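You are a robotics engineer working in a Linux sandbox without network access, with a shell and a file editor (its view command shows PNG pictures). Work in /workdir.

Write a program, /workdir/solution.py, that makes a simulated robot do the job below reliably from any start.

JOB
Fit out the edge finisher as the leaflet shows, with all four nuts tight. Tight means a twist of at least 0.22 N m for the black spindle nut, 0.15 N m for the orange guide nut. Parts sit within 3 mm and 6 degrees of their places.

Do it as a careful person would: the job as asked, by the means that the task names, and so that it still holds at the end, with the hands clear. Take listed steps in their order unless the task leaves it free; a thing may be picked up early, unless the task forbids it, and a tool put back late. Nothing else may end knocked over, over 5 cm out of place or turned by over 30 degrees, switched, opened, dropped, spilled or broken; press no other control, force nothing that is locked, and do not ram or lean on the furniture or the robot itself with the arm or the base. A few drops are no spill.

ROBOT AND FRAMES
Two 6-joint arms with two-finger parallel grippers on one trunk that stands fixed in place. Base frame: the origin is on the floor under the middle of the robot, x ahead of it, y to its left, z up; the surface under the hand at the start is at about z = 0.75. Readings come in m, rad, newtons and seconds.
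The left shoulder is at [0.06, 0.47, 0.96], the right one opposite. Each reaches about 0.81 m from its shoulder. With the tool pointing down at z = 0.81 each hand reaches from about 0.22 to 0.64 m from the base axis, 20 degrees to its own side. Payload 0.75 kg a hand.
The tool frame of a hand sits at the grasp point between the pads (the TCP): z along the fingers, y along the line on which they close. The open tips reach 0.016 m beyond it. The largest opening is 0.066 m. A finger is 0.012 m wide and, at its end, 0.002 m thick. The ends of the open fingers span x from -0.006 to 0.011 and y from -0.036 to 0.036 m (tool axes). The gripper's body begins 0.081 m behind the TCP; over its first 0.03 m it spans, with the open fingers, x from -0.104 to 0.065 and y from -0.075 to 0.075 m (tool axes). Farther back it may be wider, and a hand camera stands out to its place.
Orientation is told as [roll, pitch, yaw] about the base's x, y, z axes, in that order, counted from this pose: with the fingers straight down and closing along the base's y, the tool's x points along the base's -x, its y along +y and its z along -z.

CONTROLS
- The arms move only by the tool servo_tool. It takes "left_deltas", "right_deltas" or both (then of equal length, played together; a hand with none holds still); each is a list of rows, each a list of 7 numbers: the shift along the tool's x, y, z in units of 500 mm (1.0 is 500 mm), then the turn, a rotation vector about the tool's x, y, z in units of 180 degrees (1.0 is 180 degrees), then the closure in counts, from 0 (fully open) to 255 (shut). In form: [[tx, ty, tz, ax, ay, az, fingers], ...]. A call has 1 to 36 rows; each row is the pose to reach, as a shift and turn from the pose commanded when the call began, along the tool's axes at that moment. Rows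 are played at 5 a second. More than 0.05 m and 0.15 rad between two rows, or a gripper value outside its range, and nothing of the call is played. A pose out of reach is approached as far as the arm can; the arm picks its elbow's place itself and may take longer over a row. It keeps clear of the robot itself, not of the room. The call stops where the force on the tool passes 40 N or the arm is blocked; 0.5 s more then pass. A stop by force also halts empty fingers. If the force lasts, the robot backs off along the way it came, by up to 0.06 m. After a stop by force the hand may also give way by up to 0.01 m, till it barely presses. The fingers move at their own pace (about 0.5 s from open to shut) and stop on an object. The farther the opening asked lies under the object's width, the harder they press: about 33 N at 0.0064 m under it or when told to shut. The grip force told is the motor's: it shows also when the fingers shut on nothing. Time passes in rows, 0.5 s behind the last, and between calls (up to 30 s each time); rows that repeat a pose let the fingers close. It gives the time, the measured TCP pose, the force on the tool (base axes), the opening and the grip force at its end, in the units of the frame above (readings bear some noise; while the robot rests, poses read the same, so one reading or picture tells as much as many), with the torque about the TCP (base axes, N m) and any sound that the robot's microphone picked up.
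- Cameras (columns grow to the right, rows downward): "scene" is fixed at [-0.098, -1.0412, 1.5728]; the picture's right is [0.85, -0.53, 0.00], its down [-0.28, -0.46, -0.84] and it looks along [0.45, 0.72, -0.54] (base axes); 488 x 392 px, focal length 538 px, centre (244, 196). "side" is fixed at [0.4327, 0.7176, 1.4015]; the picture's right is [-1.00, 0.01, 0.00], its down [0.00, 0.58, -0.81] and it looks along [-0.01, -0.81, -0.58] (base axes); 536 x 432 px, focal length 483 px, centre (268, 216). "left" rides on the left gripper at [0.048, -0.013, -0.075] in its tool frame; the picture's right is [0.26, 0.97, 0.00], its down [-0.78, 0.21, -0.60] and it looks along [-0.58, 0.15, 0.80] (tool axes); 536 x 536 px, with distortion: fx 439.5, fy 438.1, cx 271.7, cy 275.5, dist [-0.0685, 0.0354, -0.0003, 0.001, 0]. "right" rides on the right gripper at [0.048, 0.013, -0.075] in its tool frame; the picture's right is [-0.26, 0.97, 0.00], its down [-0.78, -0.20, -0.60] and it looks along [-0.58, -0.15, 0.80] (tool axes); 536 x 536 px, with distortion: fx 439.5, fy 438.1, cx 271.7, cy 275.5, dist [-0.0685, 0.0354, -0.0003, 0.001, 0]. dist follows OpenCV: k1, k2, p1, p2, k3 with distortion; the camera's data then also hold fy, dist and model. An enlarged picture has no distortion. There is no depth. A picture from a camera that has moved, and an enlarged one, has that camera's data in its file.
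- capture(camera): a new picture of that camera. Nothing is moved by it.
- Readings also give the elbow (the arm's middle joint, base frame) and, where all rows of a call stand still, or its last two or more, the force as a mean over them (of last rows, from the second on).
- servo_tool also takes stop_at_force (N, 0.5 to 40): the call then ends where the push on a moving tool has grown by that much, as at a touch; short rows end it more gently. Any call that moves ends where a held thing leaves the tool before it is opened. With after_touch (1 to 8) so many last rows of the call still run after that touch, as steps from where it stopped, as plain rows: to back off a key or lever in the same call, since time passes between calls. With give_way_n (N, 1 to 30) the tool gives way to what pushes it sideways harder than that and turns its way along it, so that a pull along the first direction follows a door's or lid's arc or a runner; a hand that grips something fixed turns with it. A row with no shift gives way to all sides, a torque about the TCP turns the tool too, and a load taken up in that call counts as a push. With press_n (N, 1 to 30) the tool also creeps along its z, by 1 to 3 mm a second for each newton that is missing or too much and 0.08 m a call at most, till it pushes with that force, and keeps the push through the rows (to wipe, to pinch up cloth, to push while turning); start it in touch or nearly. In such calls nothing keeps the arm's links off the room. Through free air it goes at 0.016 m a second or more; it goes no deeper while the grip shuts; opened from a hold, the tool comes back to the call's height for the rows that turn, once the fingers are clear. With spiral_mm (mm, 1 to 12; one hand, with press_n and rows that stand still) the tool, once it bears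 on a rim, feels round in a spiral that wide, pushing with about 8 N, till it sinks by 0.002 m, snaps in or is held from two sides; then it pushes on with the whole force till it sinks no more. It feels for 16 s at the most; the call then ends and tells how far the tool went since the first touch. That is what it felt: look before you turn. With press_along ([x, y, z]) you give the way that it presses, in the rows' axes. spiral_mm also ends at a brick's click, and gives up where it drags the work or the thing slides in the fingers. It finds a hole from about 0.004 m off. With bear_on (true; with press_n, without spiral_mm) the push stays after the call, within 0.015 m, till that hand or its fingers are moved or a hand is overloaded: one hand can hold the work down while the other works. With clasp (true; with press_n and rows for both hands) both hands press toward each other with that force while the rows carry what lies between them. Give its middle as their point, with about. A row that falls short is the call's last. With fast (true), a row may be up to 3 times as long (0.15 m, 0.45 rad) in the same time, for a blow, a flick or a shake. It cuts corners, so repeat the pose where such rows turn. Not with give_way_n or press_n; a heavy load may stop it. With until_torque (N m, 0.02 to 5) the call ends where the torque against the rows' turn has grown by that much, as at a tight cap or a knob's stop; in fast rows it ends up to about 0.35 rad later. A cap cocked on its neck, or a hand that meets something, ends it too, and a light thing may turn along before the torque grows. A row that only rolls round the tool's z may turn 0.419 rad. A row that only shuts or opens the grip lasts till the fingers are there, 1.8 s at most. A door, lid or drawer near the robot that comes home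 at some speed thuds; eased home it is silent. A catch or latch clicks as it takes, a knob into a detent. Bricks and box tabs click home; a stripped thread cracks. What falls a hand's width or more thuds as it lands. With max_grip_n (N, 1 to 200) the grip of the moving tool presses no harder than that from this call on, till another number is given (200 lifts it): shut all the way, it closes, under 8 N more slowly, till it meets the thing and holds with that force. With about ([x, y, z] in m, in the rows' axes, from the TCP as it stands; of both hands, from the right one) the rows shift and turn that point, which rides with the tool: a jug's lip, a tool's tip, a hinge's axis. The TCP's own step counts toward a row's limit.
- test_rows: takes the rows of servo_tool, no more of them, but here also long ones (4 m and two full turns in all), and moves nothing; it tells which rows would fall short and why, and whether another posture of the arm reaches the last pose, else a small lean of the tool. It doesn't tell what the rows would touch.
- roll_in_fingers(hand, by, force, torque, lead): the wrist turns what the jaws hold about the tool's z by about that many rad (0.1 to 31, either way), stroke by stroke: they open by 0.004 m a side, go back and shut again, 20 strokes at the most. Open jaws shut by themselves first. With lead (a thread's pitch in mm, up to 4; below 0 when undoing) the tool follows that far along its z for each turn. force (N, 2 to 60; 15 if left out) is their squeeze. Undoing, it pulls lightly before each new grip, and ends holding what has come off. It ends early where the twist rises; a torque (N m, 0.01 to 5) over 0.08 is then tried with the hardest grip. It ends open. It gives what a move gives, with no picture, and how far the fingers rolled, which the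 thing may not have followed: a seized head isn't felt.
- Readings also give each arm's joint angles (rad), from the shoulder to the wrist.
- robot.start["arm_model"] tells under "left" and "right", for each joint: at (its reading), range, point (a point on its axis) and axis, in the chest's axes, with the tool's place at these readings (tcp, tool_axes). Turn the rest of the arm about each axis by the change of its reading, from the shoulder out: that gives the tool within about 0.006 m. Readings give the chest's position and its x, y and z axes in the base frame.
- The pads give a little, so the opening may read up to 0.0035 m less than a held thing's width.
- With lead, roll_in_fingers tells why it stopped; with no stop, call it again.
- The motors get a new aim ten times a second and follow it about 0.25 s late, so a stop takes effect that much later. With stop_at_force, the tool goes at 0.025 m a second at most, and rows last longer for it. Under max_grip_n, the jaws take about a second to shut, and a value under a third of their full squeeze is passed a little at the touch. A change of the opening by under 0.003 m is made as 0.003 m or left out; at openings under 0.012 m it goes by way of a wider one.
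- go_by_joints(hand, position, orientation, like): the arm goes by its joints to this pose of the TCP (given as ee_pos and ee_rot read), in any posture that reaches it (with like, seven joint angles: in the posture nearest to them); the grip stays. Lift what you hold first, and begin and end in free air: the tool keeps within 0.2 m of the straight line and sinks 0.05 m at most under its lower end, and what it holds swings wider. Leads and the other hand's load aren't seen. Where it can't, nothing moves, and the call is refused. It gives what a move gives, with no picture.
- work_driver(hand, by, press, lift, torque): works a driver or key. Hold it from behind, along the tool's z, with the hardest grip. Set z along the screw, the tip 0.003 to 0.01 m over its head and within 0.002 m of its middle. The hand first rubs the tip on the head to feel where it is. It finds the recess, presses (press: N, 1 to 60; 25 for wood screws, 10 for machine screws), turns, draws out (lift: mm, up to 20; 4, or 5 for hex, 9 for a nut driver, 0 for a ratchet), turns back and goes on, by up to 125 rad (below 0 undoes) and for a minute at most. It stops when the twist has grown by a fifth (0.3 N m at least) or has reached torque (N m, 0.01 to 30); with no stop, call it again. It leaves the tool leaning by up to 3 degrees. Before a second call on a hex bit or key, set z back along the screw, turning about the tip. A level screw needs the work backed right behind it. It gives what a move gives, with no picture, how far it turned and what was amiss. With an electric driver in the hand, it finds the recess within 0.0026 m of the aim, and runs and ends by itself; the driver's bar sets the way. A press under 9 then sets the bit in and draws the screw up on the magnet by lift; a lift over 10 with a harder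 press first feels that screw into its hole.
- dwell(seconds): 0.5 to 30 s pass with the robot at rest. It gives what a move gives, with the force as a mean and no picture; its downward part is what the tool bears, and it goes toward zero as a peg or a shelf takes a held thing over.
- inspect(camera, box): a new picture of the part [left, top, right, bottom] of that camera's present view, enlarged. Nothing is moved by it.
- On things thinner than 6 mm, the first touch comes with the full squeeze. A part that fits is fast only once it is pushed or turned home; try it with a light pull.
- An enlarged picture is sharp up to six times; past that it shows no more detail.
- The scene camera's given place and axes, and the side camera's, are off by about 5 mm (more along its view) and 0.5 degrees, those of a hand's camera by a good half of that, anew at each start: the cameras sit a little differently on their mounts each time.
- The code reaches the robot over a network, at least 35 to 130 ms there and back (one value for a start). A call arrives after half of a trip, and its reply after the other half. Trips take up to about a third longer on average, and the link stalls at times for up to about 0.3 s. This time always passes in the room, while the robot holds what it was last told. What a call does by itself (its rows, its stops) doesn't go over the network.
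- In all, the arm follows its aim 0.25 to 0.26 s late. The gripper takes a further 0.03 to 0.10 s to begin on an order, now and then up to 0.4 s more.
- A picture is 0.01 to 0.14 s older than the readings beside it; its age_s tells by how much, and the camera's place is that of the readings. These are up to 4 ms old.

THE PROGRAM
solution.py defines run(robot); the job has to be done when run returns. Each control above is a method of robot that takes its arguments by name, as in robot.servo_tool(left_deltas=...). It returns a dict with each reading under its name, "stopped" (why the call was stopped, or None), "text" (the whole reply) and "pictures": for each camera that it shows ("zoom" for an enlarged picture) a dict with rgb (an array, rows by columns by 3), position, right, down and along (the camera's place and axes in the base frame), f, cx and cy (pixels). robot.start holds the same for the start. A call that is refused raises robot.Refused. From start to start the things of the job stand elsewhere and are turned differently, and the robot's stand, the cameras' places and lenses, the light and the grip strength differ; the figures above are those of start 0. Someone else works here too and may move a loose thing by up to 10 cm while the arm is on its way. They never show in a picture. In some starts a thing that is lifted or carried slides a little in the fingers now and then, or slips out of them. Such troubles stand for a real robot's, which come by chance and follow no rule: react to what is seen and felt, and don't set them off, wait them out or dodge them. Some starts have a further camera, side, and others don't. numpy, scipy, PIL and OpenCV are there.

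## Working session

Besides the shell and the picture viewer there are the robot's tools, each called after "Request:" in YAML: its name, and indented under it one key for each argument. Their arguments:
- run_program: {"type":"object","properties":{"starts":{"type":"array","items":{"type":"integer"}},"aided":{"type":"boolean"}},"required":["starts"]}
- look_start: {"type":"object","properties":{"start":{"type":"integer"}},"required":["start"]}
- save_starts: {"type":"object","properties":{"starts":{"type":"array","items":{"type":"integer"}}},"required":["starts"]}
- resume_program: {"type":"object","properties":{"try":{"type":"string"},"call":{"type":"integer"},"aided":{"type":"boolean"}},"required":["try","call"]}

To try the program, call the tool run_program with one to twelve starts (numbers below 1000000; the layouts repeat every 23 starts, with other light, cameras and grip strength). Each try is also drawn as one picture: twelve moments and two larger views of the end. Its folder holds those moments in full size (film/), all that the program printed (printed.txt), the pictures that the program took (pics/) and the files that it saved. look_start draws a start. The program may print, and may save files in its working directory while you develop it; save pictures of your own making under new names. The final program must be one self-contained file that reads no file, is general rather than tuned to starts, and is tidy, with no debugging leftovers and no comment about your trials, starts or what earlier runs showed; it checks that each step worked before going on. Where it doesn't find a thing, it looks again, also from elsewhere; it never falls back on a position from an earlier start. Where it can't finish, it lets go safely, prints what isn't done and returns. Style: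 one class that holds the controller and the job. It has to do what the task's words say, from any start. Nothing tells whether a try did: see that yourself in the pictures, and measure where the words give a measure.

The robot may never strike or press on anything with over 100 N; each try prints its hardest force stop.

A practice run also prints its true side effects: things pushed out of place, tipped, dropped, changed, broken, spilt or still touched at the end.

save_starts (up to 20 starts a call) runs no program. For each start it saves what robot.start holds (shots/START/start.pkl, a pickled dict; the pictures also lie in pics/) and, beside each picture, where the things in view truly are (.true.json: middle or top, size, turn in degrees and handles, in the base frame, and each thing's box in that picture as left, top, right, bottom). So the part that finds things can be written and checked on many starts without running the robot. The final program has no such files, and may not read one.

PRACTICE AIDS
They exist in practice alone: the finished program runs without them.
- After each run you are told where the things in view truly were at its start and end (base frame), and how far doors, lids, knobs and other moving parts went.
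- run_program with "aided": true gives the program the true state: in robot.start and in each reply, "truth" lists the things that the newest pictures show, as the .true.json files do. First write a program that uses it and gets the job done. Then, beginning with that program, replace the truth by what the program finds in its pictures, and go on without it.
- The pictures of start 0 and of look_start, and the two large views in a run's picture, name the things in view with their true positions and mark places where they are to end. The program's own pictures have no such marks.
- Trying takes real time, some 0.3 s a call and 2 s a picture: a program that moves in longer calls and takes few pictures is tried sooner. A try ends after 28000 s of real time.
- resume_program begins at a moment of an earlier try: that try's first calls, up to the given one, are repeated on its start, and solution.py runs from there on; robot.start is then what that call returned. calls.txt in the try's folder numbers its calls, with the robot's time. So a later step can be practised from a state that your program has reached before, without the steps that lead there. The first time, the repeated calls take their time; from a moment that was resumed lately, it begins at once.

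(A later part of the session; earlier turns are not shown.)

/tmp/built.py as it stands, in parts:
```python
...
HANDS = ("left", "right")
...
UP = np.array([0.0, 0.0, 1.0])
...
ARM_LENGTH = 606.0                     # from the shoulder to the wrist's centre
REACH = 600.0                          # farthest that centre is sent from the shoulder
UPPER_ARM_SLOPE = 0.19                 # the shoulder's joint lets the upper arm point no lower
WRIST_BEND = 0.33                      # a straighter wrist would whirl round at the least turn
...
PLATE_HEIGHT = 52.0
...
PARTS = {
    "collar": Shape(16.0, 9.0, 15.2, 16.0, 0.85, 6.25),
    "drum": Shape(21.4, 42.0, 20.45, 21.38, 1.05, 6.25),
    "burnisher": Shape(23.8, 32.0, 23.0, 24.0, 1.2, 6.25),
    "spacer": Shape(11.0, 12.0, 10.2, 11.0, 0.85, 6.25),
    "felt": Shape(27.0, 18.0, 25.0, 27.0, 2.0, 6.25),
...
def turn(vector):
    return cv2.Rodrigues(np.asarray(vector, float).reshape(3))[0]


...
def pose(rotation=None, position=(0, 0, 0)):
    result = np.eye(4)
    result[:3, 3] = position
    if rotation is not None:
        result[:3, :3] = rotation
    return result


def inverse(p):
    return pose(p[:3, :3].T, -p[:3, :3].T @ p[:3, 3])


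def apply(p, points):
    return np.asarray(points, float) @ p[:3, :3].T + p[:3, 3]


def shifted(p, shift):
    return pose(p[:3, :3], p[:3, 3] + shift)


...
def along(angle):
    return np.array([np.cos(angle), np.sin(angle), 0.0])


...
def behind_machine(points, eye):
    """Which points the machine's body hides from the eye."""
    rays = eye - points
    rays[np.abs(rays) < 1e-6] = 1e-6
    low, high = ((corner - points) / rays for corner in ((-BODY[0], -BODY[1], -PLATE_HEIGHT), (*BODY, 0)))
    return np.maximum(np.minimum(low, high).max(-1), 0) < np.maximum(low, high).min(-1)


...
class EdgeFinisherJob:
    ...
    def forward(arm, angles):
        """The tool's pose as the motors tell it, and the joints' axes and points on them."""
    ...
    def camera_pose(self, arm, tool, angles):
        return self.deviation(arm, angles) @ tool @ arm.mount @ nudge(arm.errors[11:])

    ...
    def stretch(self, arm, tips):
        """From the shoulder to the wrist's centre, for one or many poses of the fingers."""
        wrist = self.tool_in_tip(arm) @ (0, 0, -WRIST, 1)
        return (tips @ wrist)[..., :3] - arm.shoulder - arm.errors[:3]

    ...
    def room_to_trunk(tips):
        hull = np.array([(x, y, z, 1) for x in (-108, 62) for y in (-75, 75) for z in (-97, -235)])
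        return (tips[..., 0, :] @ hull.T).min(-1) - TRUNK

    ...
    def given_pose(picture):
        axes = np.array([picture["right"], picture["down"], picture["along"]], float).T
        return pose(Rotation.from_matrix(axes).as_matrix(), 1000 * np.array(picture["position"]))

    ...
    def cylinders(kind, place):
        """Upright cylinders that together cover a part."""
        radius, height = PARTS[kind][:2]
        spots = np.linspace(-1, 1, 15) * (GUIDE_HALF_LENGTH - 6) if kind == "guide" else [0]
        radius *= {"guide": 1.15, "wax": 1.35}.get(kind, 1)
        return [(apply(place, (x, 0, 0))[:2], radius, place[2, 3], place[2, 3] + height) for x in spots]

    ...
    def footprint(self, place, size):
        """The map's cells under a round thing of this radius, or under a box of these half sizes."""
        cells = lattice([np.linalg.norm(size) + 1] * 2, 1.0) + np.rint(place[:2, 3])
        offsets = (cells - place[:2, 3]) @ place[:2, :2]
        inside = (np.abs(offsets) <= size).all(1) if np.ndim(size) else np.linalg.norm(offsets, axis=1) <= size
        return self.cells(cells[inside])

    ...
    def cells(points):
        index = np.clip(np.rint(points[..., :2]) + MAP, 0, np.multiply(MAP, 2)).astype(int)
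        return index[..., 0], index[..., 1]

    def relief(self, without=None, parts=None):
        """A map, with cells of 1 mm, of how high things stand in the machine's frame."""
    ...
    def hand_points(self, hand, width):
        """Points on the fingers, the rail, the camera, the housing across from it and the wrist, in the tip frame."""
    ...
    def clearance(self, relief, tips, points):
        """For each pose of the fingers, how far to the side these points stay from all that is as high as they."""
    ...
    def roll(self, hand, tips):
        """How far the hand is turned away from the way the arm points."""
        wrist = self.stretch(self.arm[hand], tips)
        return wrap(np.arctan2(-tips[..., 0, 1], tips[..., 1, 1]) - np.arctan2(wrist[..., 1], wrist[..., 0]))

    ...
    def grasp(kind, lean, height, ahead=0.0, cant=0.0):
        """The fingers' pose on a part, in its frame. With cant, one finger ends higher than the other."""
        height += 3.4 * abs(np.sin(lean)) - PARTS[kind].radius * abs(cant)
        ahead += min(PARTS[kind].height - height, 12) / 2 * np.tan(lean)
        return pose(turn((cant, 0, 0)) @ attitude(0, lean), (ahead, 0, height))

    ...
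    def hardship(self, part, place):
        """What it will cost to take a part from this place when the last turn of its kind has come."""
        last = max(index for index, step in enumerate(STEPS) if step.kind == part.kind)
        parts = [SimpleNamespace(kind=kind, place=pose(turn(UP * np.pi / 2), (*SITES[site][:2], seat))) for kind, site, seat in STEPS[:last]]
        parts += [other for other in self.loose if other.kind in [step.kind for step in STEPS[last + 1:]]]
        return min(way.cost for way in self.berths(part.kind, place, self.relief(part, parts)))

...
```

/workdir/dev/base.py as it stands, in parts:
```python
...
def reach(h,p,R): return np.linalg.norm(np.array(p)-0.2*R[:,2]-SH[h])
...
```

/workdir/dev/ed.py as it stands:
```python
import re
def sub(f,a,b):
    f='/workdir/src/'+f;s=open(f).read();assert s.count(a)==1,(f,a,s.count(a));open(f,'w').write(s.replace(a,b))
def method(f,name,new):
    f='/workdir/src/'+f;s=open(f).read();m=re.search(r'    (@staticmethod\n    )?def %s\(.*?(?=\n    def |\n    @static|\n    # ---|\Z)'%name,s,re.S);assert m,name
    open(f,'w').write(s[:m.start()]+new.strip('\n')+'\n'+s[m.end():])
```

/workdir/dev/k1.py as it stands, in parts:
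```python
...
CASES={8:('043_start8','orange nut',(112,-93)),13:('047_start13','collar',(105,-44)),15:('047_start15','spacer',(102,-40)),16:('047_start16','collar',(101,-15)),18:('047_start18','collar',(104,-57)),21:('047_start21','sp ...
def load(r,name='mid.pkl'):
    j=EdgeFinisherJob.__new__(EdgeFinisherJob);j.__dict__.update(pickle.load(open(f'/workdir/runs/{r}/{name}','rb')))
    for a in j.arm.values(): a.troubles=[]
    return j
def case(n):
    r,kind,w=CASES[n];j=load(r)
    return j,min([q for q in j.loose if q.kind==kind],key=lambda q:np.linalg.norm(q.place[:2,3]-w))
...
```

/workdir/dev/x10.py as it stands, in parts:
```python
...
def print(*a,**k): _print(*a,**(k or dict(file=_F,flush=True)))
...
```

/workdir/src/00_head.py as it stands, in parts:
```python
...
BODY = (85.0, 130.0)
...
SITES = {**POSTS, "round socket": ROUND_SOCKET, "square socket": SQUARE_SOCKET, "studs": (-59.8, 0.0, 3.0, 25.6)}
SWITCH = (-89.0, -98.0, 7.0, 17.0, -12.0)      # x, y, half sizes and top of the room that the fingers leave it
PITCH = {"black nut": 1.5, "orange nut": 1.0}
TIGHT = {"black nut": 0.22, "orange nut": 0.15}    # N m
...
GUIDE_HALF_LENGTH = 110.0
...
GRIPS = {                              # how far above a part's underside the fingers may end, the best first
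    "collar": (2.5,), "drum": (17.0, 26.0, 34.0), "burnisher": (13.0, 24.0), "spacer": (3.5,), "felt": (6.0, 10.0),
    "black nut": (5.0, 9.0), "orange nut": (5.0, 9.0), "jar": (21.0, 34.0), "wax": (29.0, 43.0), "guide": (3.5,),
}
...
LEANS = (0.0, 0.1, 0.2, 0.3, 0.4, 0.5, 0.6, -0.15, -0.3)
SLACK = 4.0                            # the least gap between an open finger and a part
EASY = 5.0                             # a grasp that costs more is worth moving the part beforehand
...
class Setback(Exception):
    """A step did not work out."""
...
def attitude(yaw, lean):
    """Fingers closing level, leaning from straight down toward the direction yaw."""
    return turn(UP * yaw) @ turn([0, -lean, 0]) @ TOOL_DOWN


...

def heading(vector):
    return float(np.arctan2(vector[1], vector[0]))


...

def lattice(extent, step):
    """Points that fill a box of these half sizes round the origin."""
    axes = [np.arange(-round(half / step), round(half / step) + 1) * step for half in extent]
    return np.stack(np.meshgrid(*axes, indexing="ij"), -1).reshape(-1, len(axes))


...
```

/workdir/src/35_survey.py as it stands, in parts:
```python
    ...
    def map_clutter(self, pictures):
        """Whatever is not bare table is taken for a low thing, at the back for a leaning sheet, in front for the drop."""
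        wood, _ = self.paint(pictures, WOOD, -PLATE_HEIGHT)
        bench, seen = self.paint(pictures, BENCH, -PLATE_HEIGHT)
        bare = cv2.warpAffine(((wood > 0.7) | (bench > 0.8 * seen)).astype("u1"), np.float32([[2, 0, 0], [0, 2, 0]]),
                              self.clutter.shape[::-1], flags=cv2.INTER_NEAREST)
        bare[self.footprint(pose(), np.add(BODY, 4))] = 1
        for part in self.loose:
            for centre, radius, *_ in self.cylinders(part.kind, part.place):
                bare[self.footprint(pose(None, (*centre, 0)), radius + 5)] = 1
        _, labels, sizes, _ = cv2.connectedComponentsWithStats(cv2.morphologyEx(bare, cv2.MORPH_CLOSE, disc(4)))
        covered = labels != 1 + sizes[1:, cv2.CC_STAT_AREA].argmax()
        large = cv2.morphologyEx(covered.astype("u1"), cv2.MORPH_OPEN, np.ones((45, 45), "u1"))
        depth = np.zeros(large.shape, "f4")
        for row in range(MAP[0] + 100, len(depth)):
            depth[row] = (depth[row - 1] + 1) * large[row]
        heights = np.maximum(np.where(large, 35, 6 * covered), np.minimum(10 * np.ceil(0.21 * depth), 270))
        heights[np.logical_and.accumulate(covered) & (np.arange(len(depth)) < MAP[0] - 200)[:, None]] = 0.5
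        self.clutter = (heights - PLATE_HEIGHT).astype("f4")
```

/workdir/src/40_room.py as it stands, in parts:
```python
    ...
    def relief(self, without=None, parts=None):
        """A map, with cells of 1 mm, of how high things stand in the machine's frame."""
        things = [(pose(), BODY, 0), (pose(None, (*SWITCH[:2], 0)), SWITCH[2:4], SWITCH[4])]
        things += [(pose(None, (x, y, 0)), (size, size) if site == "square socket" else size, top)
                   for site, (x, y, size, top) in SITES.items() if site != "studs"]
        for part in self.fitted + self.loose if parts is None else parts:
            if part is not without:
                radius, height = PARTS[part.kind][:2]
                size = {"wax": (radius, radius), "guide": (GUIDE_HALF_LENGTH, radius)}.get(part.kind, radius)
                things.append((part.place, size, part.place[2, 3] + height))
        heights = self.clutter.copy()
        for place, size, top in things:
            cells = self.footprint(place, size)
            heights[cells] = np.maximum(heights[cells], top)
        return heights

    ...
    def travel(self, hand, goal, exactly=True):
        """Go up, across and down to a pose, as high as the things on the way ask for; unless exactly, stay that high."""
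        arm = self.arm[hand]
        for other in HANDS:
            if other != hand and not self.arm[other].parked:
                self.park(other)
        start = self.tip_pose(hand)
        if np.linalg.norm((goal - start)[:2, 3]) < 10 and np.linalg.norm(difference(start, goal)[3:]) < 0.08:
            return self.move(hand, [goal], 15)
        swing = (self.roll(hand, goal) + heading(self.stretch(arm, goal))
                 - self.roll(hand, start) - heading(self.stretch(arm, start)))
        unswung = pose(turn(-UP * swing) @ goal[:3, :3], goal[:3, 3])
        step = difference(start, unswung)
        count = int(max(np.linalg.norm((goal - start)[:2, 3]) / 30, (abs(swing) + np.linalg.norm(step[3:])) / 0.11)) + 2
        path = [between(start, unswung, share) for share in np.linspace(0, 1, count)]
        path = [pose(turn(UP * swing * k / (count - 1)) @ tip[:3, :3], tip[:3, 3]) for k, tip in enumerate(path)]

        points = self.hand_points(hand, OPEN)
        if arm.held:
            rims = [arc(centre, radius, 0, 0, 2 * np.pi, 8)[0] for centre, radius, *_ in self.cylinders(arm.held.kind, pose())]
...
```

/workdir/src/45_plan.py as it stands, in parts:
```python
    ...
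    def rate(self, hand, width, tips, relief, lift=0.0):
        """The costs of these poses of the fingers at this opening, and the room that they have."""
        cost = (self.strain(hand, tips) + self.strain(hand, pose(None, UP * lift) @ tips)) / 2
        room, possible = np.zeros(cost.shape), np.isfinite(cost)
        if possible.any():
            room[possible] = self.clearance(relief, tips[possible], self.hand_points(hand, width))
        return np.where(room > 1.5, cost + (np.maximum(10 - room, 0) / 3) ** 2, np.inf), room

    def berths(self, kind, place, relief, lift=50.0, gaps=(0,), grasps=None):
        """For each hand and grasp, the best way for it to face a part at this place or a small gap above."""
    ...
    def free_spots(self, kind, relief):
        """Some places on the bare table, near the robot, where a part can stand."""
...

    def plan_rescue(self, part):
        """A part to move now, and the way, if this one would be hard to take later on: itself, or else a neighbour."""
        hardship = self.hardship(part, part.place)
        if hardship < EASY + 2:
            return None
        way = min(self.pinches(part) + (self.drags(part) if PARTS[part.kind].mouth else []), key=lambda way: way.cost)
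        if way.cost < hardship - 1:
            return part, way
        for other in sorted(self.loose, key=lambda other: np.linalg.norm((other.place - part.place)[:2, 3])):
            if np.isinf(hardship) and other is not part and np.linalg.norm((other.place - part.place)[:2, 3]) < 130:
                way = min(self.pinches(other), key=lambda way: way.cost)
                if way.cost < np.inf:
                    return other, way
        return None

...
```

View /workdir/v/a.png

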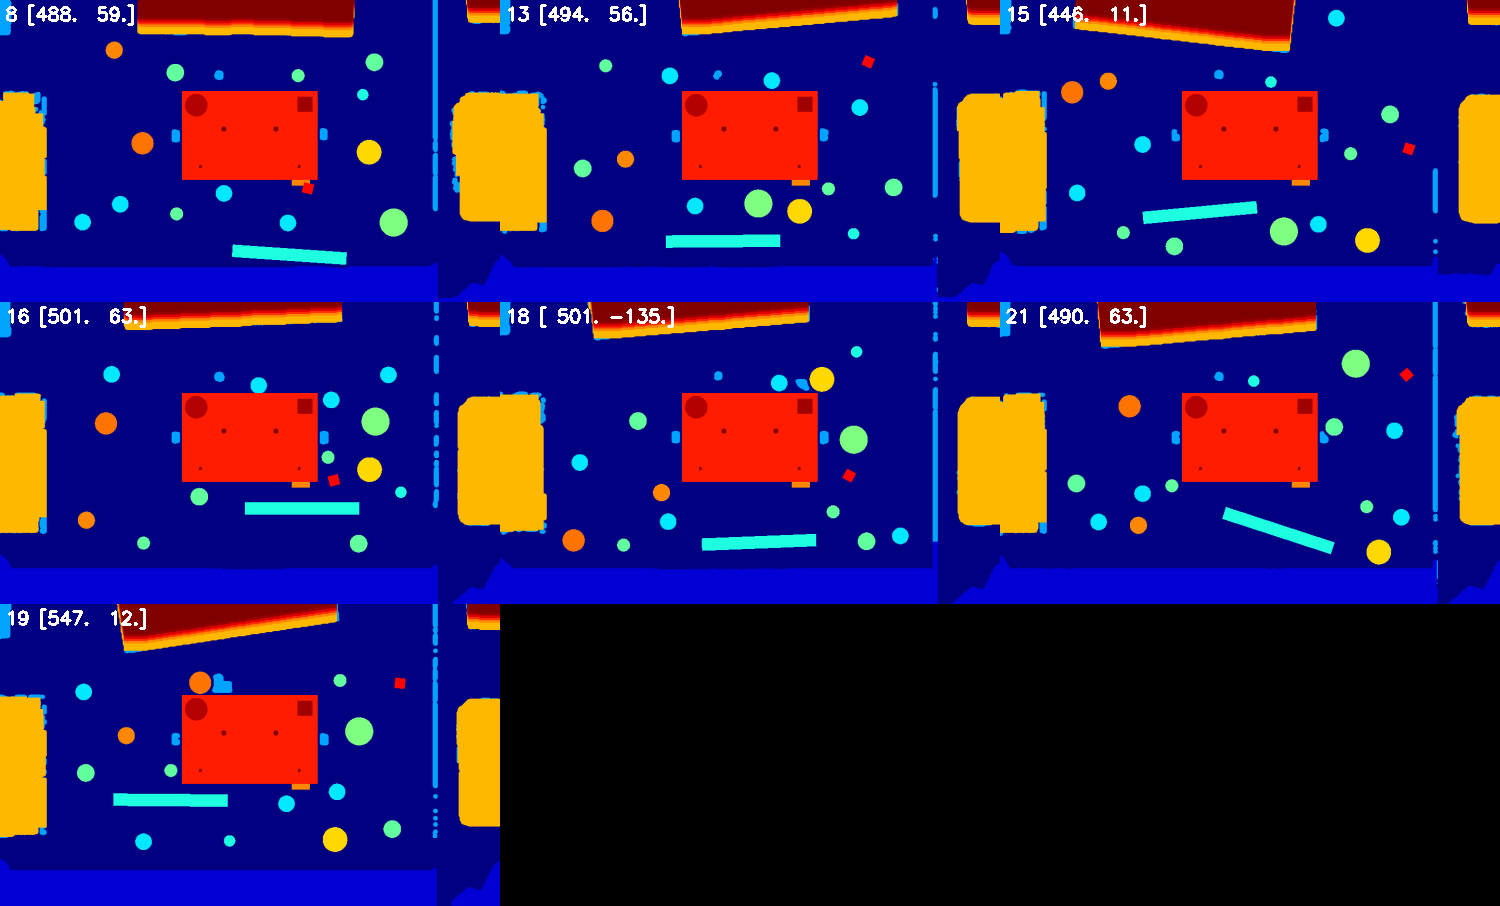

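```bash
cd /workdir/dev && cat > k2.py <<'EOF'
from k1 import *
import json
ims=[]
for n in (15,18):
    j,p=case(n);out=[]
    for f in sorted(glob.glob(f'/workdir/runs/{CASES[n][0]}/pics/*.json')):
        if int(f.split('/')[-1][:3])>115 or 'true' in f: continue
        d=json.load(open(f));
        if 'position' not in d: continue
        cam=j.given_pose(d);pt=apply(j.machine,(112,60,-52));eye=apply(inverse(j.machine),cam[:3,3])
        if behind_machine(np.array([[100.,60,-50]]),eye)[0]: continue
        q=apply(inverse(cam),pt);u=q[:2]/q[2]*d['f']+(d['cx'],d['cy'])
        im=cv2.imread(f[:-5]+'.png')
        if q[2]>0 and (u>60).all() and u[0]<im.shape[1]-60 and u[1]<im.shape[0]-60: out.append((q[2],im,u.astype(int),f))
    out.sort(key=lambda o:o[0])
    for z,im,u,f in out[:3]: print(f,z);ims.append(cv2.resize(im[u[1]-60:u[1]+60,u[0]-60:u[0]+60],None,fx=3.3,fy=3.3,interpolation=cv2.INTER_CUBIC))
while len(ims)%3: ims.append(0*ims[0])
cv2.imwrite('/workdir/v/a.png',np.vstack([np.hstack(ims[i:i+3]) for i in range(0,len(ims),3)]))
EOF
python3 k2.py
```

```text
/workdir/runs/047_start15/pics/108_left.json 517.4426649522078
/workdir/runs/047_start15/pics/000_scene.json 1015.5420098404752
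/workdir/runs/047_start18/pics/115_left.json 555.5255541819035
/workdir/runs/047_start18/pics/000_side.json 907.7438104566705
```

View /workdir/v/a.png

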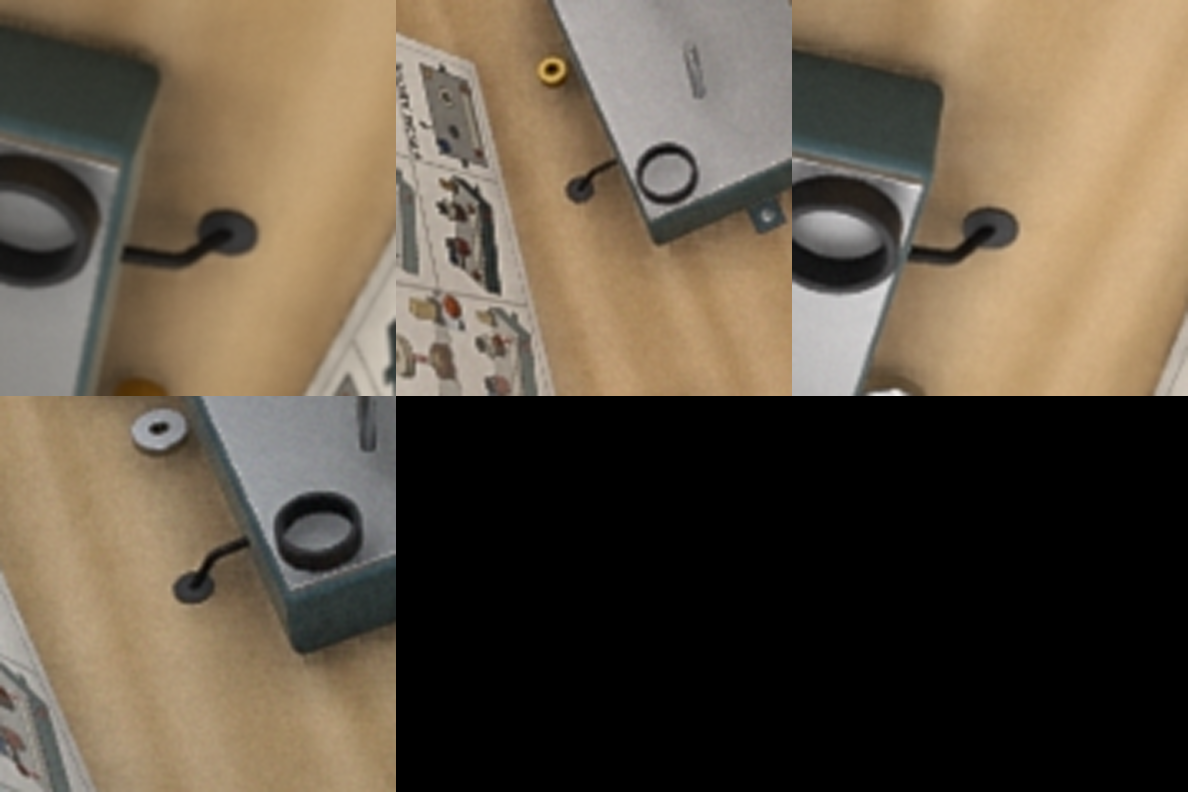

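```bash
cd /workdir/dev && cat > k3.py <<'EOF'
from k1 import *
def wrist_angles(j,hand,tips):
    w=j.stretch(j.arm[hand],tips);level=np.linalg.norm(w[...,:2],axis=-1);d=np.linalg.norm(w,axis=-1)
    slope=np.arctan2(w[...,2],level);el=np.arccos(np.minimum(d/ARM_LENGTH,1));s=slope-el
    f=np.concatenate([w[...,:2]*(np.cos(s)/level)[...,None],np.sin(s)[...,None]],-1)
    z=tips[...,:3,2];n=np.cross(f,z);side=np.cross(UP,f)
    bend=np.arccos(np.clip((z*f).sum(-1),-1,1))
    q4=np.arctan2((z*side).sum(-1),(n*side).sum(-1))
    q6=np.arctan2(-(n*tips[...,:3,0]).sum(-1),(n*tips[...,:3,1]).sum(-1))
    return d,slope+el,bend,q4,q6
if __name__=='__main__':
    j,p=case(13);rng=np.random.default_rng(0);arm=j.arm['left'];print(arm.limits)
    for _ in range(12):
        q=np.array([rng.uniform(-1,1),rng.uniform(.3,1.1),rng.uniform(.4,1.5),rng.uniform(-1.5,1.5),rng.uniform(.4,1.5),rng.uniform(-2.5,2.5)])
        tool=j.forward(arm,q)[0];tip=j.camera_pose(arm,tool,q)@arm.tip
        print(q,np.array(wrist_angles(j,'left',tip)),'%.2f'%j.roll('left',tip))
EOF
python3 k3.py
```

```text
[[-3.05  3.05]
 [-1.82  1.22]
 [ 0.03  3.11]
 [-3.05  3.05]
 [-1.83  2.2 ]
 [-3.05  3.05]]
[ 0.27  0.52  0.45 -1.45  1.29  2.06] [600.94   0.86   1.29   1.38   2.03] 1.21
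[ 0.21  0.88  1.    1.31  1.3  -2.49] [557.57   0.49   1.29  -1.37  -2.52] -1.58
[ 0.71  0.33  1.2  -0.97  1.35  0.21] [530.55   1.05   1.35   0.9    0.16] 0.29
[-0.4   0.64  0.43 -1.13  1.14  0.74] [601.41   0.74   1.13   1.06   0.7 ] 0.89
[0.23 0.61 1.5  1.44 1.15 0.75] [481.95   0.77   1.15  -1.51   0.72] 1.81
[ 0.38  0.61  0.55  0.66  0.98 -0.95] [596.13   0.77   0.97  -0.73  -0.99] -0.73
[-0.03  1.01  1.43 -0.43  1.03 -0.89] [494.39   0.37   1.03   0.36  -0.93] -1.14
[0.19 0.57 0.83 1.17 0.65 0.62] [575.26   0.81   0.65  -1.24   0.57] 2.27
[-0.83  0.97  1.27 -0.78  1.36 -2.21] [521.19   0.41   1.36   0.72  -2.25] -2.51
[-0.33  0.42  0.9   0.89  0.65 -2.24] [568.88   0.96   0.65  -0.95  -2.27] -1.09
[-0.19  0.46  0.5   0.24  0.73  0.86] [598.56   0.92   0.72  -0.31   0.81] -0.05
[-0.6   1.05  0.8  -1.18  1.09  2.14] [578.1    0.32   1.08   1.11   2.09] 1.41
```

```bash
cd /workdir/dev && cat > k4.py <<'EOF'
from k3 import *
def strain(j,hand,tips):
    d,up,bend,q4,q6=wrist_angles(j,hand,tips)
    cost=(q6/2.0)**2+(q4/1.2)**2;possible=(d>180)&(np.abs(q6)<2.7)&(np.abs(q4)<1.7)
    for room,ample,worst in ((REACH-2-d,28,3),(j.room_to_trunk(tips)-1,30,6),(up-UPPER_ARM_SLOPE,.06,4),(bend-WRIST_BEND,.27,3.2)):
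        cost,possible=cost+worst*np.maximum(1-room/ample,0)**2,possible&(room>0)
    return np.where(possible,cost,np.inf)
E=lambda s,*a:Rotation.from_euler(s,np.stack([x.ravel() for x in np.meshgrid(*a,indexing='ij')],1))
def fam(name):
    if name=='A': A=np.stack([x.ravel() for x in np.meshgrid(np.arange(.3,.85,.1),np.arange(-1.5,1.55,.15),indexing='ij')],1);return A,Rotation.from_euler('YX',A).as_matrix()
    A=np.stack([x.ravel() for x in np.meshgrid(np.arange(-.6,.35,.15),np.arange(-.9,.95,.15),np.arange(4)*np.pi/2,indexing='ij')],1)
    return A,Rotation.from_euler('YXZ',A).as_matrix()@turn((0,np.pi/2,0))
CORN=np.array([(110,y,z) for y in(-12,12) for z in (0,12)],float)
ROD=np.array([(x,y,z) for x in np.arange(110,-111,-8.) for y in(-12,12) for z in (0,12)],float)
def search(n,F,leans=(0.2,0.4,0.6)):
    j,p=case(n);j.clutter[j.clutter==6-PLATE_HEIGHT]=-PLATE_HEIGHT;j.clutter[j.footprint(pose(None,(103,60,0)),(20,4))]=-27
    j.loose=[q for q in j.loose if q is p or q.place[0,3]<0]
    rel=j.relief(p);r=PARTS[p.kind].radius;A,R0=fam(F)
    free=cv2.distanceTransform((rel==-PLATE_HEIGHT).astype('u1'),cv2.DIST_L2,5);out=[]
    for a in np.r_[np.arange(-6,7)*np.pi/12]:
        d=along(a);L=None
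        for l in range(20,281,20):
            q=shifted(p.place,d*l)
            if free[j.cells(q[:3,3])]<r-2: break
            h=j.hardship(p,q)
            if h<8: L=l;break
        if not L: continue
        R=turn(UP*a)@R0;c=CORN@R.transpose(0,2,1);mid=c.mean(1)
        lead=((c-mid[:,None])@d).max(1)
        T=np.tile(np.eye(4),(len(R),1,1));T[:,:3,:3]=R;T[:,:3,3]=p.place[:3,3]-mid-d*(r+lead[:,None]);T[:,2,3]=-50-c[...,2].min(1)
        for hand in HANDS:
            for th in leans:
                g=j.grasp('guide',th,3.5,-88);cost=np.zeros(len(R));rm=np.full(len(R),99.);rr=rm.copy()
                for l in np.linspace(-5,L,L//25+2):
                    tips=j.machine@pose(None,d*l)@T@g;ok=np.isfinite(cost)
                    cost=np.maximum(cost,strain(j,hand,tips));ok=np.isfinite(cost)
                    if not ok.any(): break
                    rm[ok]=np.minimum(rm[ok],j.clearance(rel,tips[ok],j.hand_points(hand,24)))
                    rr[ok]=np.minimum(rr[ok],j.clearance(rel,(j.machine@pose(None,d*l)@T)[ok],ROD))
                    cost[(rm<1.5)|(rr<-.5)]=np.inf
                cost=cost+(np.maximum(10-rm,0)/3)**2+(np.maximum(4-rr,0)/2)**2
                k=cost.argmin()
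                if np.isfinite(cost[k]): out.append((cost[k]+h/2,'%s a%.2f L%d h%.1f th%.1f c%.1f room %.0f rod %.0f ang %s n%d q %s'%(hand,a,L,h,th,cost[k],rm[k],rr[k],A[k],(cost<8).sum(),np.array(wrist_angles(j,hand,j.machine@pose(None,d*L)@T[k]@g)))))
    out.sort();print('L',n,p.kind,F,len(out));[print('   ',o[1]) for o in out[:4]]
if __name__=='__main__':
    for n in CASES:
        for F in sys.argv[1]: search(n,F)
EOF
(python3 k4.py A > /tmp/kA.txt &  python3 k4.py B > /tmp/kB.txt; wait); cat /tmp/kA.txt /tmp/kB.txt
```

```text
L 8 orange nut A 10
    left a-1.57 L60 h3.9 th0.6 c0.4 room 20 rod 17 ang [0.5 0.6] n18 q [564.98   0.52   0.86   0.2   -1.15]
    left a-1.57 L60 h3.9 th0.4 c0.6 room 20 rod 17 ang [0.6  0.75] n12 q [575.42   0.45   0.99   0.61  -0.94]
    left a-1.31 L60 h4.6 th0.6 c2.3 room 20 rod 1 ang [0.8  1.05] n17 q [570.2    0.5    1.02   0.79  -0.86]
    left a-1.31 L60 h4.6 th0.4 c3.1 room 20 rod 1 ang [0.8  1.35] n7 q [542.68   0.51   0.95   1.32  -0.52]
L 13 collar A 6
    left a-1.57 L120 h2.4 th0.6 c0.5 room 20 rod 7 ang [0.5 0.6] n14 q [566.09   0.51   0.86   0.2   -1.14]
    left a-1.57 L120 h2.4 th0.4 c0.7 room 12 rod 8 ang [0.5  0.75] n13 q [557.72   0.51   0.83   0.59  -0.86]
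    left a-1.57 L120 h2.4 th0.2 c3.0 room 7 rod 11 ang [0.8 1.2] n2 q [557.43   0.44   0.95   1.33  -0.62]
    left a-1.31 L120 h4.7 th0.6 c4.3 room 14 rod 0 ang [0.5 0.6] n12 q [566.63   0.51   0.96   0.37  -0.74]
L 15 spacer A 16
    left a-1.57 L100 h2.9 th0.4 c0.3 room 20 rod 4 ang [0.4  0.45] n18 q [570.39   0.48   1.05   0.3   -0.86]
    left a-1.57 L100 h2.9 th0.6 c0.3 room 20 rod 4 ang [0.5  0.45] n24 q [569.66   0.52   1.03   0.17  -0.99]
    left a-1.57 L100 h2.9 th0.2 c1.7 room 9 rod 8 ang [0.8 1.2] n1 q [552.37   0.47   1.05   1.31  -0.57]
    left a-1.31 L100 h2.8 th0.6 c4.1 room 11 rod 0 ang [0.4 0.3] n19 q [558.19   0.55   1.01   0.11  -0.65]
L 16 collar A 7
    left a-1.57 L140 h3.2 th0.6 c0.7 room 20 rod 3 ang [0.8 0.9] n14 q [575.17   0.5    0.96   0.57  -1.17]
    left a-1.57 L140 h3.2 th0.4 c0.9 room 20 rod 3 ang [0.7 0.9] n15 q [565.55   0.5    0.94   0.79  -0.9 ]
    left a-1.57 L140 h3.2 th0.2 c4.5 room 5 rod 4 ang [0.7  1.05] n2 q [557.94   0.46   0.97   1.16  -0.63]
    left a-1.31 L160 h4.7 th0.6 c4.6 room 11 rod 0 ang [0.5 0.6] n10 q [580.26   0.44   1.03   0.36  -0.76]
L 18 collar A 30
    right a-1.57 L80 h4.6 th0.2 c1.4 room 20 rod 6 ang [0.8  0.45] n4 q [529.18   0.7    0.62   0.42  -2.03]
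    right a-1.57 L80 h4.6 th0.4 c2.6 room 20 rod 10 ang [0.8 1.2] n3 q [514.2    0.65   0.72  -1.27   2.32]
    right a-0.52 L40 h1.9 th0.2 c4.4 room 15 rod 0 ang [0.4  0.15] n36 q [535.69   0.64   1.2    0.26  -1.09]
    right a-0.52 L40 h1.9 th0.4 c4.4 room 16 rod 0 ang [ 0.5 -0. ] n38 q [563.51   0.56   1.42   0.09  -1.16]
L 21 spacer A 5
    left a-1.57 L140 h5.1 th0.6 c0.5 room 20 rod 7 ang [0.7  0.75] n17 q [573.51   0.51   0.98   0.44  -1.13]
    left a-1.57 L140 h5.1 th0.4 c0.8 room 20 rod 6 ang [0.7 0.9] n13 q [561.56   0.52   0.93   0.8   -0.89]
    left a-1.31 L160 h5.0 th0.6 c4.3 room 12 rod 0 ang [0.4  0.45] n14 q [572.3    0.46   0.96   0.19  -0.77]
    left a-1.31 L160 h5.0 th0.4 c4.7 room 13 rod 0 ang [0.7 1.2] n5 q [565.     0.43   0.99   1.13  -0.57]
L 19 drum A 1
    right a1.57 L60 h7.0 th0.6 c6.9 room 8 rod 0 ang [ 0.4 -0.9] n1 q [584.     0.32   0.57  -0.28   1.18]
L 8 orange nut B 21
    right a-1.57 L60 h3.9 th0.6 c1.1 room 20 rod 4 ang [-0.15  0.3   0.  ] n30 q [531.64   0.73   0.82   0.84  -1.5 ]
    right a-1.57 L60 h3.9 th0.4 c1.3 room 20 rod 4 ang [-0.15  0.3   0.  ] n29 q [522.68   0.7    0.86   1.17  -1.19]
    right a-1.57 L60 h3.9 th0.2 c1.5 room 20 rod 4 ang [-0.3  0.3  0. ] n21 q [542.29   0.6    0.91   1.19  -1.2 ]
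    left a-1.57 L60 h3.9 th0.6 c1.6 room 20 rod 4 ang [-0.15  0.3   3.14] n21 q [560.53   0.51   0.74  -1.24   1.3 ]
L 13 collar B 11
    right a-1.57 L120 h2.4 th0.6 c1.8 room 20 rod 7 ang [0.15 0.15 4.71] n20 q [477.13   0.82   0.69  -1.47   1.14]
    left a-1.57 L120 h2.4 th0.6 c2.0 room 20 rod 7 ang [-0.3   0.15  4.71] n15 q [563.61   0.49   0.79   1.22  -1.3 ]
    left a-1.57 L120 h2.4 th0.4 c2.1 room 20 rod 14 ang [-0.3   0.    4.71] n10 q [579.49   0.4    0.79   1.23  -1.35]
    right a-1.57 L120 h2.4 th0.4 c2.5 room 20 rod 15 ang [ 0.3  -0.15  4.71] n17 q [495.7    0.79   0.45  -1.27   1.29]
L 15 spacer B 23
    right a-1.57 L100 h2.9 th0.6 c1.3 room 20 rod 12 ang [ 0.15 -0.15  4.71] n37 q [492.02   0.89   0.61  -0.77   1.86]
    right a-1.57 L100 h2.9 th0.4 c1.5 room 20 rod 12 ang [ 0.15 -0.3   4.71] n37 q [506.76   0.81   0.59  -0.83   1.83]
    left a-1.57 L100 h2.9 th0.6 c1.7 room 20 rod 12 ang [-0.3   0.    4.71] n19 q [581.66   0.45   0.87   0.91  -1.58]
    right a-1.57 L100 h2.9 th0.2 c1.8 room 20 rod 6 ang [-0.15  0.    0.  ] n27 q [525.93   0.63   1.12   1.36  -1.27]
L 16 collar B 14
    left a-1.57 L140 h3.2 th0.6 c2.5 room 20 rod 9 ang [-0.3   0.    4.71] n17 q [580.97   0.45   0.78   0.87  -1.67]
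    right a-1.57 L140 h3.2 th0.6 c2.5 room 20 rod 9 ang [0.3  0.   4.71] n14 q [485.8    0.84   0.45  -1.18   1.36]
    left a-1.57 L140 h3.2 th0.4 c4.1 room 20 rod 9 ang [-0.3  -0.15  4.71] n9 q [597.02   0.32   0.82   0.85  -1.75]
    left a1.05 L160 h4.0 th0.6 c4.0 room 20 rod 0 ang [ 0.15 -0.9   4.71] n43 q [566.03   0.6    1.53  -0.14  -0.17]
L 18 collar B 32
    right a-1.57 L80 h4.6 th0.6 c1.3 room 20 rod 8 ang [0. 0. 0.] n64 q [561.03   0.58   1.41   0.99  -1.44]
    right a-1.57 L80 h4.6 th0.4 c1.5 room 20 rod 8 ang [0. 0. 0.] n57 q [554.29   0.54   1.43   1.19  -1.31]
    right a-1.57 L80 h4.6 th0.2 c1.6 room 20 rod 8 ang [-0.15  0.    0.  ] n44 q [554.39   0.52   1.4    1.26  -1.3 ]
    right a-1.31 L80 h4.6 th0.6 c2.1 room 20 rod 3 ang [-0.45 -0.15  4.71] n77 q [527.65   0.71   0.79  -0.95   2.37]
L 21 spacer B 11
    right a-1.57 L140 h5.1 th0.6 c1.8 room 20 rod 4 ang [0.3  0.15 0.  ] n14 q [515.49   0.63   1.12   1.46  -1.02]
    left a-1.57 L140 h5.1 th0.6 c1.8 room 20 rod 4 ang [-0.3   0.15  3.14] n18 q [564.49   0.44   0.92  -1.43   1.26]
    right a-1.57 L140 h5.1 th0.4 c2.2 room 20 rod 4 ang [0.3  0.15 0.  ] n12 q [517.38   0.54   1.25   1.65  -0.88]
    left a-1.57 L140 h5.1 th0.4 c2.4 room 20 rod 4 ang [-0.15  0.15  3.14] n8 q [582.11   0.34   0.93  -1.43   1.32]
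L 19 drum B 10
    left a1.57 L60 h7.0 th0.6 c2.0 room 20 rod 3 ang [0.15 0.   1.57] n32 q [516.4    0.76   0.51   0.97  -1.76]
    left a1.57 L60 h7.0 th0.4 c2.1 room 20 rod 3 ang [0.15 0.15 1.57] n32 q [535.14   0.67   0.5    1.    -1.76]
    left a1.57 L60 h7.0 th0.2 c2.7 room 20 rod 3 ang [0.15 0.15 1.57] n24 q [518.58   0.65   0.52   1.63  -1.14]
    left a1.31 L60 h6.8 th0.6 c4.1 room 20 rod 0 ang [ 0.3  -0.9   4.71] n41 q [551.55   0.65   1.41  -0.31   0.06]
```

```bash
cd /workdir && cp -r src src_bak_047 && cd dev && cat > e_tmp.py <<'EOF'
from ed import *
sub('00_head.py','''SWITCH = (-89.0, -98.0, 7.0, 17.0, -12.0)      # x, y, half sizes and top of the room that the fingers leave it
''','''FITTINGS = {                           # x, y, half sizes and top of the room that they are left
    "switch": (-89.0, -98.0, 7.0, 17.0, -12.0),
    "cord": (102.0, 60.0, 18.0, 4.0, -26.0),
}
''')
sub('00_head.py','''SLACK = 4.0 ''','''RAKE_LEANS = (0.4, 0.6)                # for taking the guide by one end, to push things with the other
SLACK = 4.0 ''')
sub('40_room.py','''        things = [(pose(), BODY, 0), (pose(None, (*SWITCH[:2], 0)), SWITCH[2:4], SWITCH[4])]
''','''        things = [(pose(), BODY, 0)] + [(pose(None, (x, y, 0)), size, top) for x, y, *size, top in FITTINGS.values()]
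''')
method('40_room.py','strain','''
    def posture(self, hand, tips):
        """For poses of the fingers: the arm's stretch, the upper arm's slope and the wrist's swivel, bend and roll."""
        wrist = self.stretch(self.arm[hand], tips)
        level, distance = np.linalg.norm(wrist[..., :2], axis=-1), np.linalg.norm(wrist, axis=-1)
        slope, elbow = np.arctan2(wrist[..., 2], level), np.arccos(np.minimum(distance / ARM_LENGTH, 1))
        forearm = wrist * (1, 1, 0) * (np.cos(slope - elbow) / level)[..., None] + np.sin(slope - elbow)[..., None] * UP
        x, y, z = (tips[..., :3, axis] for axis in range(3))
        side, hinge = np.cross(UP, forearm), np.cross(forearm, z)
        return (distance, slope + elbow, np.arctan2(dot(z, side), dot(hinge, side)),
                np.arccos(np.clip(dot(z, forearm), -1, 1)), np.arctan2(-dot(hinge, x), dot(hinge, y)))

    def strain(self, hand, tips):
        """How awkward poses of the fingers are, also for being near one that brought trouble: infinite if out of reach."""
        distance, slope, swivel, bend, roll = self.posture(hand, tips)
        cost = (roll / 1.7) ** 2 + (swivel / 1.1) ** 4
        possible = (distance > 180) & (np.abs(roll) < 2.5) & (np.abs(swivel) < 1.5)
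        for room, ample, worst in ((REACH - 2 - distance, 28, 3), (self.room_to_trunk(tips) - 1, 30, 6),
                                   (slope - UPPER_ARM_SLOPE, 0.06, 4), (bend - WRIST_BEND, 0.27, 3.2)):
            cost, possible = cost + worst * np.maximum(1 - room / ample, 0) ** 2, possible & (room > 0)
        for trouble in self.arm[hand].troubles:
            cost = cost + 3 * np.exp(-(((tips - trouble) / (0.6, 0.6, 0.6, 60)) ** 2).sum((-2, -1)))
        return np.where(possible, cost, np.inf)
''')
method('40_room.py','roll','''
    def bearing(self, hand, tip):
        """The way the hand faces, counted on past a half turn as the arm's joints do."""
        *_, swivel, bend, roll = self.posture(hand, tip)
        return heading(self.stretch(self.arm[hand], tip)) + roll - swivel * np.cos(bend)
''')
sub('40_room.py','''        swing = (self.roll(hand, goal) + heading(self.stretch(arm, goal))
                 - self.roll(hand, start) - heading(self.stretch(arm, start)))
''','''        swing = self.bearing(hand, goal) - self.bearing(hand, start)
''')
sub('00_head.py','''def heading(vector):''','''def dot(a, b):
    return (a * b).sum(-1)


def heading(vector):''')
sub('35_survey.py','''np.where(large, 35, 6 * covered)''','''np.where(large, 35, 6 * (covered & shown))''')
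sub('35_survey.py','''        bare = cv2.warpAffine(((wood > 0.7) | (bench > 0.8 * seen)).astype("u1"), np.float32([[2, 0, 0], [0, 2, 0]]),
                              self.clutter.shape[::-1], flags=cv2.INTER_NEAREST)
''','''        bare, shown = (cv2.warpAffine(mask.astype("u1"), np.float32([[2, 0, 0], [0, 2, 0]]), self.clutter.shape[::-1],
                                      flags=cv2.INTER_NEAREST) for mask in ((wood > 0.7) | (bench > 0.8 * seen), seen > 0))
''')
EOF
python3 e_tmp.py && cat > k5.py <<'EOF'
from k3 import *
j,p=case(13);rng=np.random.default_rng(0);arm=j.arm['left']
for _ in range(10):
    tip=pose(attitude(rng.uniform(-2.5,1.5),rng.uniform(-.3,.9)),(rng.uniform(300,550),rng.uniform(-50,300),rng.uniform(760,950)))
    print(np.array(j.posture('left',tip)),'bearing %.2f heading %.2f'%(j.bearing('left',tip),np.arctan2(-tip[0,1],tip[1,1])))
EOF
python3 k5.py
```

```text
[596.6    0.46   0.02   1.67   1.17] bearing 0.05 heading 0.05
[590.58   0.52   0.4    1.8    1.9 ] bearing 1.18 heading 1.15
[698.67   0.21  -0.3    1.79   1.57] bearing 0.76 heading 0.76
[493.17   0.7   -0.88   0.94  -1.71] bearing -1.79 heading -1.80
[512.67   0.82   0.16   1.25  -1.64] bearing -2.39 heading -2.39
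[419.09   0.95  -1.36   0.48  -1.75] bearing -0.89 heading -0.97
[384.41   1.18   0.19   0.91   1.22] bearing 0.25 heading 0.25
[470.94   0.84  -0.29   0.9   -1.12] bearing -1.24 heading -1.26
[553.65   0.58   0.05   1.24   0.62] bearing -0.22 heading -0.21
[651.69   0.27  -0.03   1.83   1.95] bearing 1.06 heading 1.06
```

```bash
cd /workdir/dev && cat > e_tmp.py <<'EOF'
from ed import *
method('45_plan.py','plan','''
    def plan(self, kind, goals, grasps=None):
        """The cheapest move of a part toward one of these goals: straight there, or to where another grasp can take it on."""
        def cheapest(part, sources, goals, further=0.0):
            source, goal = min(zip(sources, goals), key=lambda pair: pair[0].cost + pair[1].cost)
            return SimpleNamespace(part=part, source=source, goal=goal, final=not further, cost=source.cost + goal.cost + further)

        relief, parts = self.relief(), [part for part in self.loose if part.kind == kind]
        if not parts:
            raise Setback(f"no {kind} is to be seen")
        plans = [cheapest(part, self.berths(kind, part.place, self.relief(part), grasps=grasps), goals) for part in parts]
        if min(plan.cost for plan in plans) > EASY:
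            sources = [(part, self.berths(kind, part.place, self.relief(part))) for part in parts]
            for spot in self.free_spots(kind, relief):
                stops = self.berths(kind, spot, relief)
                onward = cheapest(None, self.berths(kind, spot, relief, grasps=grasps) if grasps else stops, goals)
                plans += [cheapest(*source, stops, onward.cost + EASY) for source in sources]
        best = min(plans, key=lambda plan: plan.cost)
        if np.isinf(best.cost):
            raise Setback(f"there is no room to take the {kind} to where it is needed")
        return best
''')
sub('45_plan.py','''    def plan_rescue(''','''    def rake_grasps(self):
        return [(self.grasp("guide", lean, GRIPS["guide"][0], 22 - GUIDE_HALF_LENGTH), 0) for lean in RAKE_LEANS]

    @staticmethod
    def rods(kind):
        """Poses of the guide in which its end, or a side near that, leans on a part's rim to push it along x."""
        radius, height = PARTS[kind][:2]
        end = lattice((12, 12, 6), 1.0) + (GUIDE_HALF_LENGTH - 12, 0, 6)
        faces = [np.eye(3)] + [turn((0, np.pi / 2, 0)) @ turn((k * np.pi / 2, 0, 0)) for k in range(4)]
        rods = []
        for face in faces:
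            for slope, spin in lattice((0.2, 1.2), np.array([0.1, 0.15])) + (0.5, 0):
                rotation = turn((0, slope, 0)) @ turn((spin, 0, 0)) @ face
                points = end @ rotation.T
                rim = points[:, 2].min() + min(height - 1.5, 12)
                points = points[points[:, 2] < rim]
                touch = points[points[:, 0] > points[:, 0].max() - 0.7].mean(0)
                rods.append(pose(rotation, (-radius - touch[0], -touch[1], height - rim)))
        return np.array(rods)

    def rakes(self, part):
        """For each hand and grasp of the guide, the best way to push a part with it to where it is easy to take."""
        relief, rods = self.relief(part), self.rods(part.kind)
        outline = lattice((GUIDE_HALF_LENGTH, 12, 6), np.array([5, 6, 6])) + 6 * UP
        ways = [SimpleNamespace(hand=hand, grasp=grasp, cost=np.inf) for hand in HANDS for grasp, _ in self.rake_grasps()]
        for angle in np.arange(0, 6.2, np.pi / 12):
            turned, costs = pose(turn(UP * angle)) @ rods, np.zeros((len(ways), len(rods)))
            for length in range(-15, 220, 20):
                place = shifted(part.place, length * along(angle))
                if length > 0 and not self.slides(part, place, relief):
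                    break
                poses = self.machine @ pose(None, place[:3, 3]) @ turned
                room = self.clearance(relief, poses, outline)
                costs = np.maximum(costs, np.where(room > 1.5, (np.maximum(8 - room, 0) / 3) ** 2, np.inf))
                for way, cost in zip(ways, costs):
                    possible = np.isfinite(cost)
                    cost[possible] = np.maximum(cost[possible], self.rate(way.hand, 24, poses[possible] @ way.grasp, relief, 70)[0])
                if np.isinf(costs.min()):
                    break
                totals = costs.min(1) + length / 80 + (self.hardship(part, place) if length > 30 else np.inf)
                for way, cost, total in zip(ways, costs, totals):
                    if total < way.cost:
                        way.cost, way.rod, way.shift = total, turned[cost.argmin()], length * along(angle)
        return ways

    def slides(self, part, place, relief):
        """Whether a part, slid to this place, keeps as clear of other things as it is, and by and by a little more."""
        def gap(place):
            return min(free[self.cells(centre)] - radius for centre, radius, *_ in self.cylinders(part.kind, place))

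        free = cv2.distanceTransform((relief == -PLATE_HEIGHT).astype("u1"), cv2.DIST_L2, 5)
        return gap(place) > min(gap(part.place), 6) - 1.5

    def plan_rescue(''')
sub('00_head.py','''    axes = [np.arange(-round(half / step), round(half / step) + 1) * step for half in extent]
''','''    axes = [np.arange(-round(half / step), round(half / step) + 1) * step for half, step in np.broadcast(extent, steps)]
''')
sub('00_head.py','def lattice(extent, step):','def lattice(extent, steps):')
sub('45_plan.py','np.array([0.1, 0.15])','(0.1, 0.15)')
sub('45_plan.py','np.array([5, 6, 6])','(5, 6, 6)')
EOF
python3 e_tmp.py && cat > k6.py <<'EOF'
from k1 import *
for n in map(int,sys.argv[1:]):
    j,p=case(n);t=time.time()
    if n in (18,19): j.clutter[j.clutter==6-PLATE_HEIGHT]=-PLATE_HEIGHT
    W=j.rakes(p);print('L',n,p.kind,'%.1fs'%(time.time()-t))
    for w in W:
        if np.isfinite(w.cost):
            tip=j.machine@shifted(w.rod,p.place[:3,3])@w.grasp
            print('  ',w.hand,'th %.1f c %.1f'%(np.arctan2(w.grasp[0,2],-w.grasp[2,2]),w.cost),w.shift[:2].round(),'rod dir',w.rod[:3,0],'tool',tip[:3,2],np.array(j.posture(w.hand,tip)))
    try:
        pl=j.plan('guide',W,j.rake_grasps());print('   plan',pl.source.hand,pl.final,'%.1f %.1f %.1f'%(pl.cost,pl.source.cost,pl.goal.cost))
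    except Setback as e: print(e)
EOF
(python3 k6.py 8 13 15 16 > /tmp/kA.txt &  python3 k6.py 18 21 19 > /tmp/kB.txt; wait); cat /tmp/kA.txt /tmp/kB.txt
```

```text
L 8 orange nut 11.2s
   left th 0.4 c 3.5 [-22. -82.] rod dir [-0.21 -0.8  -0.56] tool [ 0.7  -0.19 -0.69] [533.01   0.61   0.54   0.47  -1.31]
   left th 0.6 c 3.6 [  -0. -105.] rod dir [-0.   -0.83 -0.56] tool [ 0.64 -0.18 -0.74] [504.59   0.73   0.53   0.49  -1.09]
   right th 0.4 c 4.2 [-22. -82.] rod dir [-0.19  0.44 -0.88] tool [ 0.8   0.04 -0.59] [561.25   0.56  -0.85   0.76   1.48]
   right th 0.6 c 3.5 [-22. -82.] rod dir [-0.04  0.41 -0.91] tool [ 0.78  0.06 -0.63] [548.77   0.64  -0.81   0.75   1.48]
   plan left True 4.8 1.3 3.5
L 13 collar 6.4s
   left th 0.4 c 4.6 [  -0. -125.] rod dir [-0.   -0.83 -0.56] tool [ 0.72 -0.   -0.69] [484.03   0.77   0.94   0.55  -0.71]
   left th 0.6 c 4.8 [  -0. -165.] rod dir [-0.   -0.88 -0.48] tool [ 0.56 -0.21 -0.8 ] [485.16   0.78   0.19   0.43  -1.34]
   right th 0.4 c 8.8 [  -0. -125.] rod dir [-0.15  0.39 -0.91] tool [ 0.85  0.2  -0.48] [556.14   0.55  -1.06   0.58   1.4 ]
   right th 0.6 c 6.2 [  -0. -125.] rod dir [ 0.    0.3  -0.96] tool [ 0.83  0.16 -0.54] [562.28   0.55  -0.93   0.71   1.58]
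   plan left True 7.1 2.5 4.6
L 15 spacer 8.6s
   left th 0.4 c 2.5 [  -0. -125.] rod dir [-0.   -0.88 -0.48] tool [ 0.63 -0.02 -0.78] [477.92   0.8    0.75   0.63  -0.65]
   left th 0.6 c 2.7 [  -0. -125.] rod dir [-0.   -0.88 -0.48] tool [ 0.47 -0.17 -0.87] [486.84   0.81   0.24   0.62  -1.1 ]
   right th 0.4 c 5.3 [  -0. -125.] rod dir [-0.3   0.28 -0.91] tool [ 0.76  0.19 -0.62] [538.22   0.67  -0.78   0.6    1.73]
   right th 0.6 c 4.4 [  -0. -125.] rod dir [-0.3   0.28 -0.91] tool [ 0.62  0.23 -0.75] [559.99   0.63  -0.35   0.76   2.15]
   plan left True 5.7 3.2 2.5
L 16 collar 5.4s
there is no room to take the guide to where it is needed
L 18 collar 4.0s
there is no room to take the guide to where it is needed
L 21 spacer 7.5s
   left th 0.4 c 11.2 [  -0. -145.] rod dir [-0.   -0.76 -0.64] tool [ 0.72  0.07 -0.69] [475.52   0.83   0.96   0.62  -0.76]
   left th 0.6 c 11.2 [  -0. -145.] rod dir [-0.   -0.76 -0.64] tool [ 0.65 -0.1  -0.76] [470.94   0.87   0.57   0.47  -1.17]
   right th 0.6 c 10.8 [  -0. -145.] rod dir [ 0.15  0.29 -0.94] tool [ 0.08  0.95 -0.29] [571.33   0.41   1.4    0.93  -1.3 ]
   plan left True 12.0 0.8 11.2
L 19 drum 4.4s
   left th 0.4 c 8.4 [ 0. 65.] rod dir [-0.3  -0.37 -0.88] tool [ 0.77 -0.25 -0.59] [568.47   0.57   0.32   0.53  -2.24]
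   left th 0.6 c 6.1 [  0. 145.] rod dir [ 0.15 -0.29 -0.94] tool [ 0.09 -0.95 -0.29] [567.55   0.48  -1.34   1.2    1.27]
   plan left True 8.1 1.9 6.1
```

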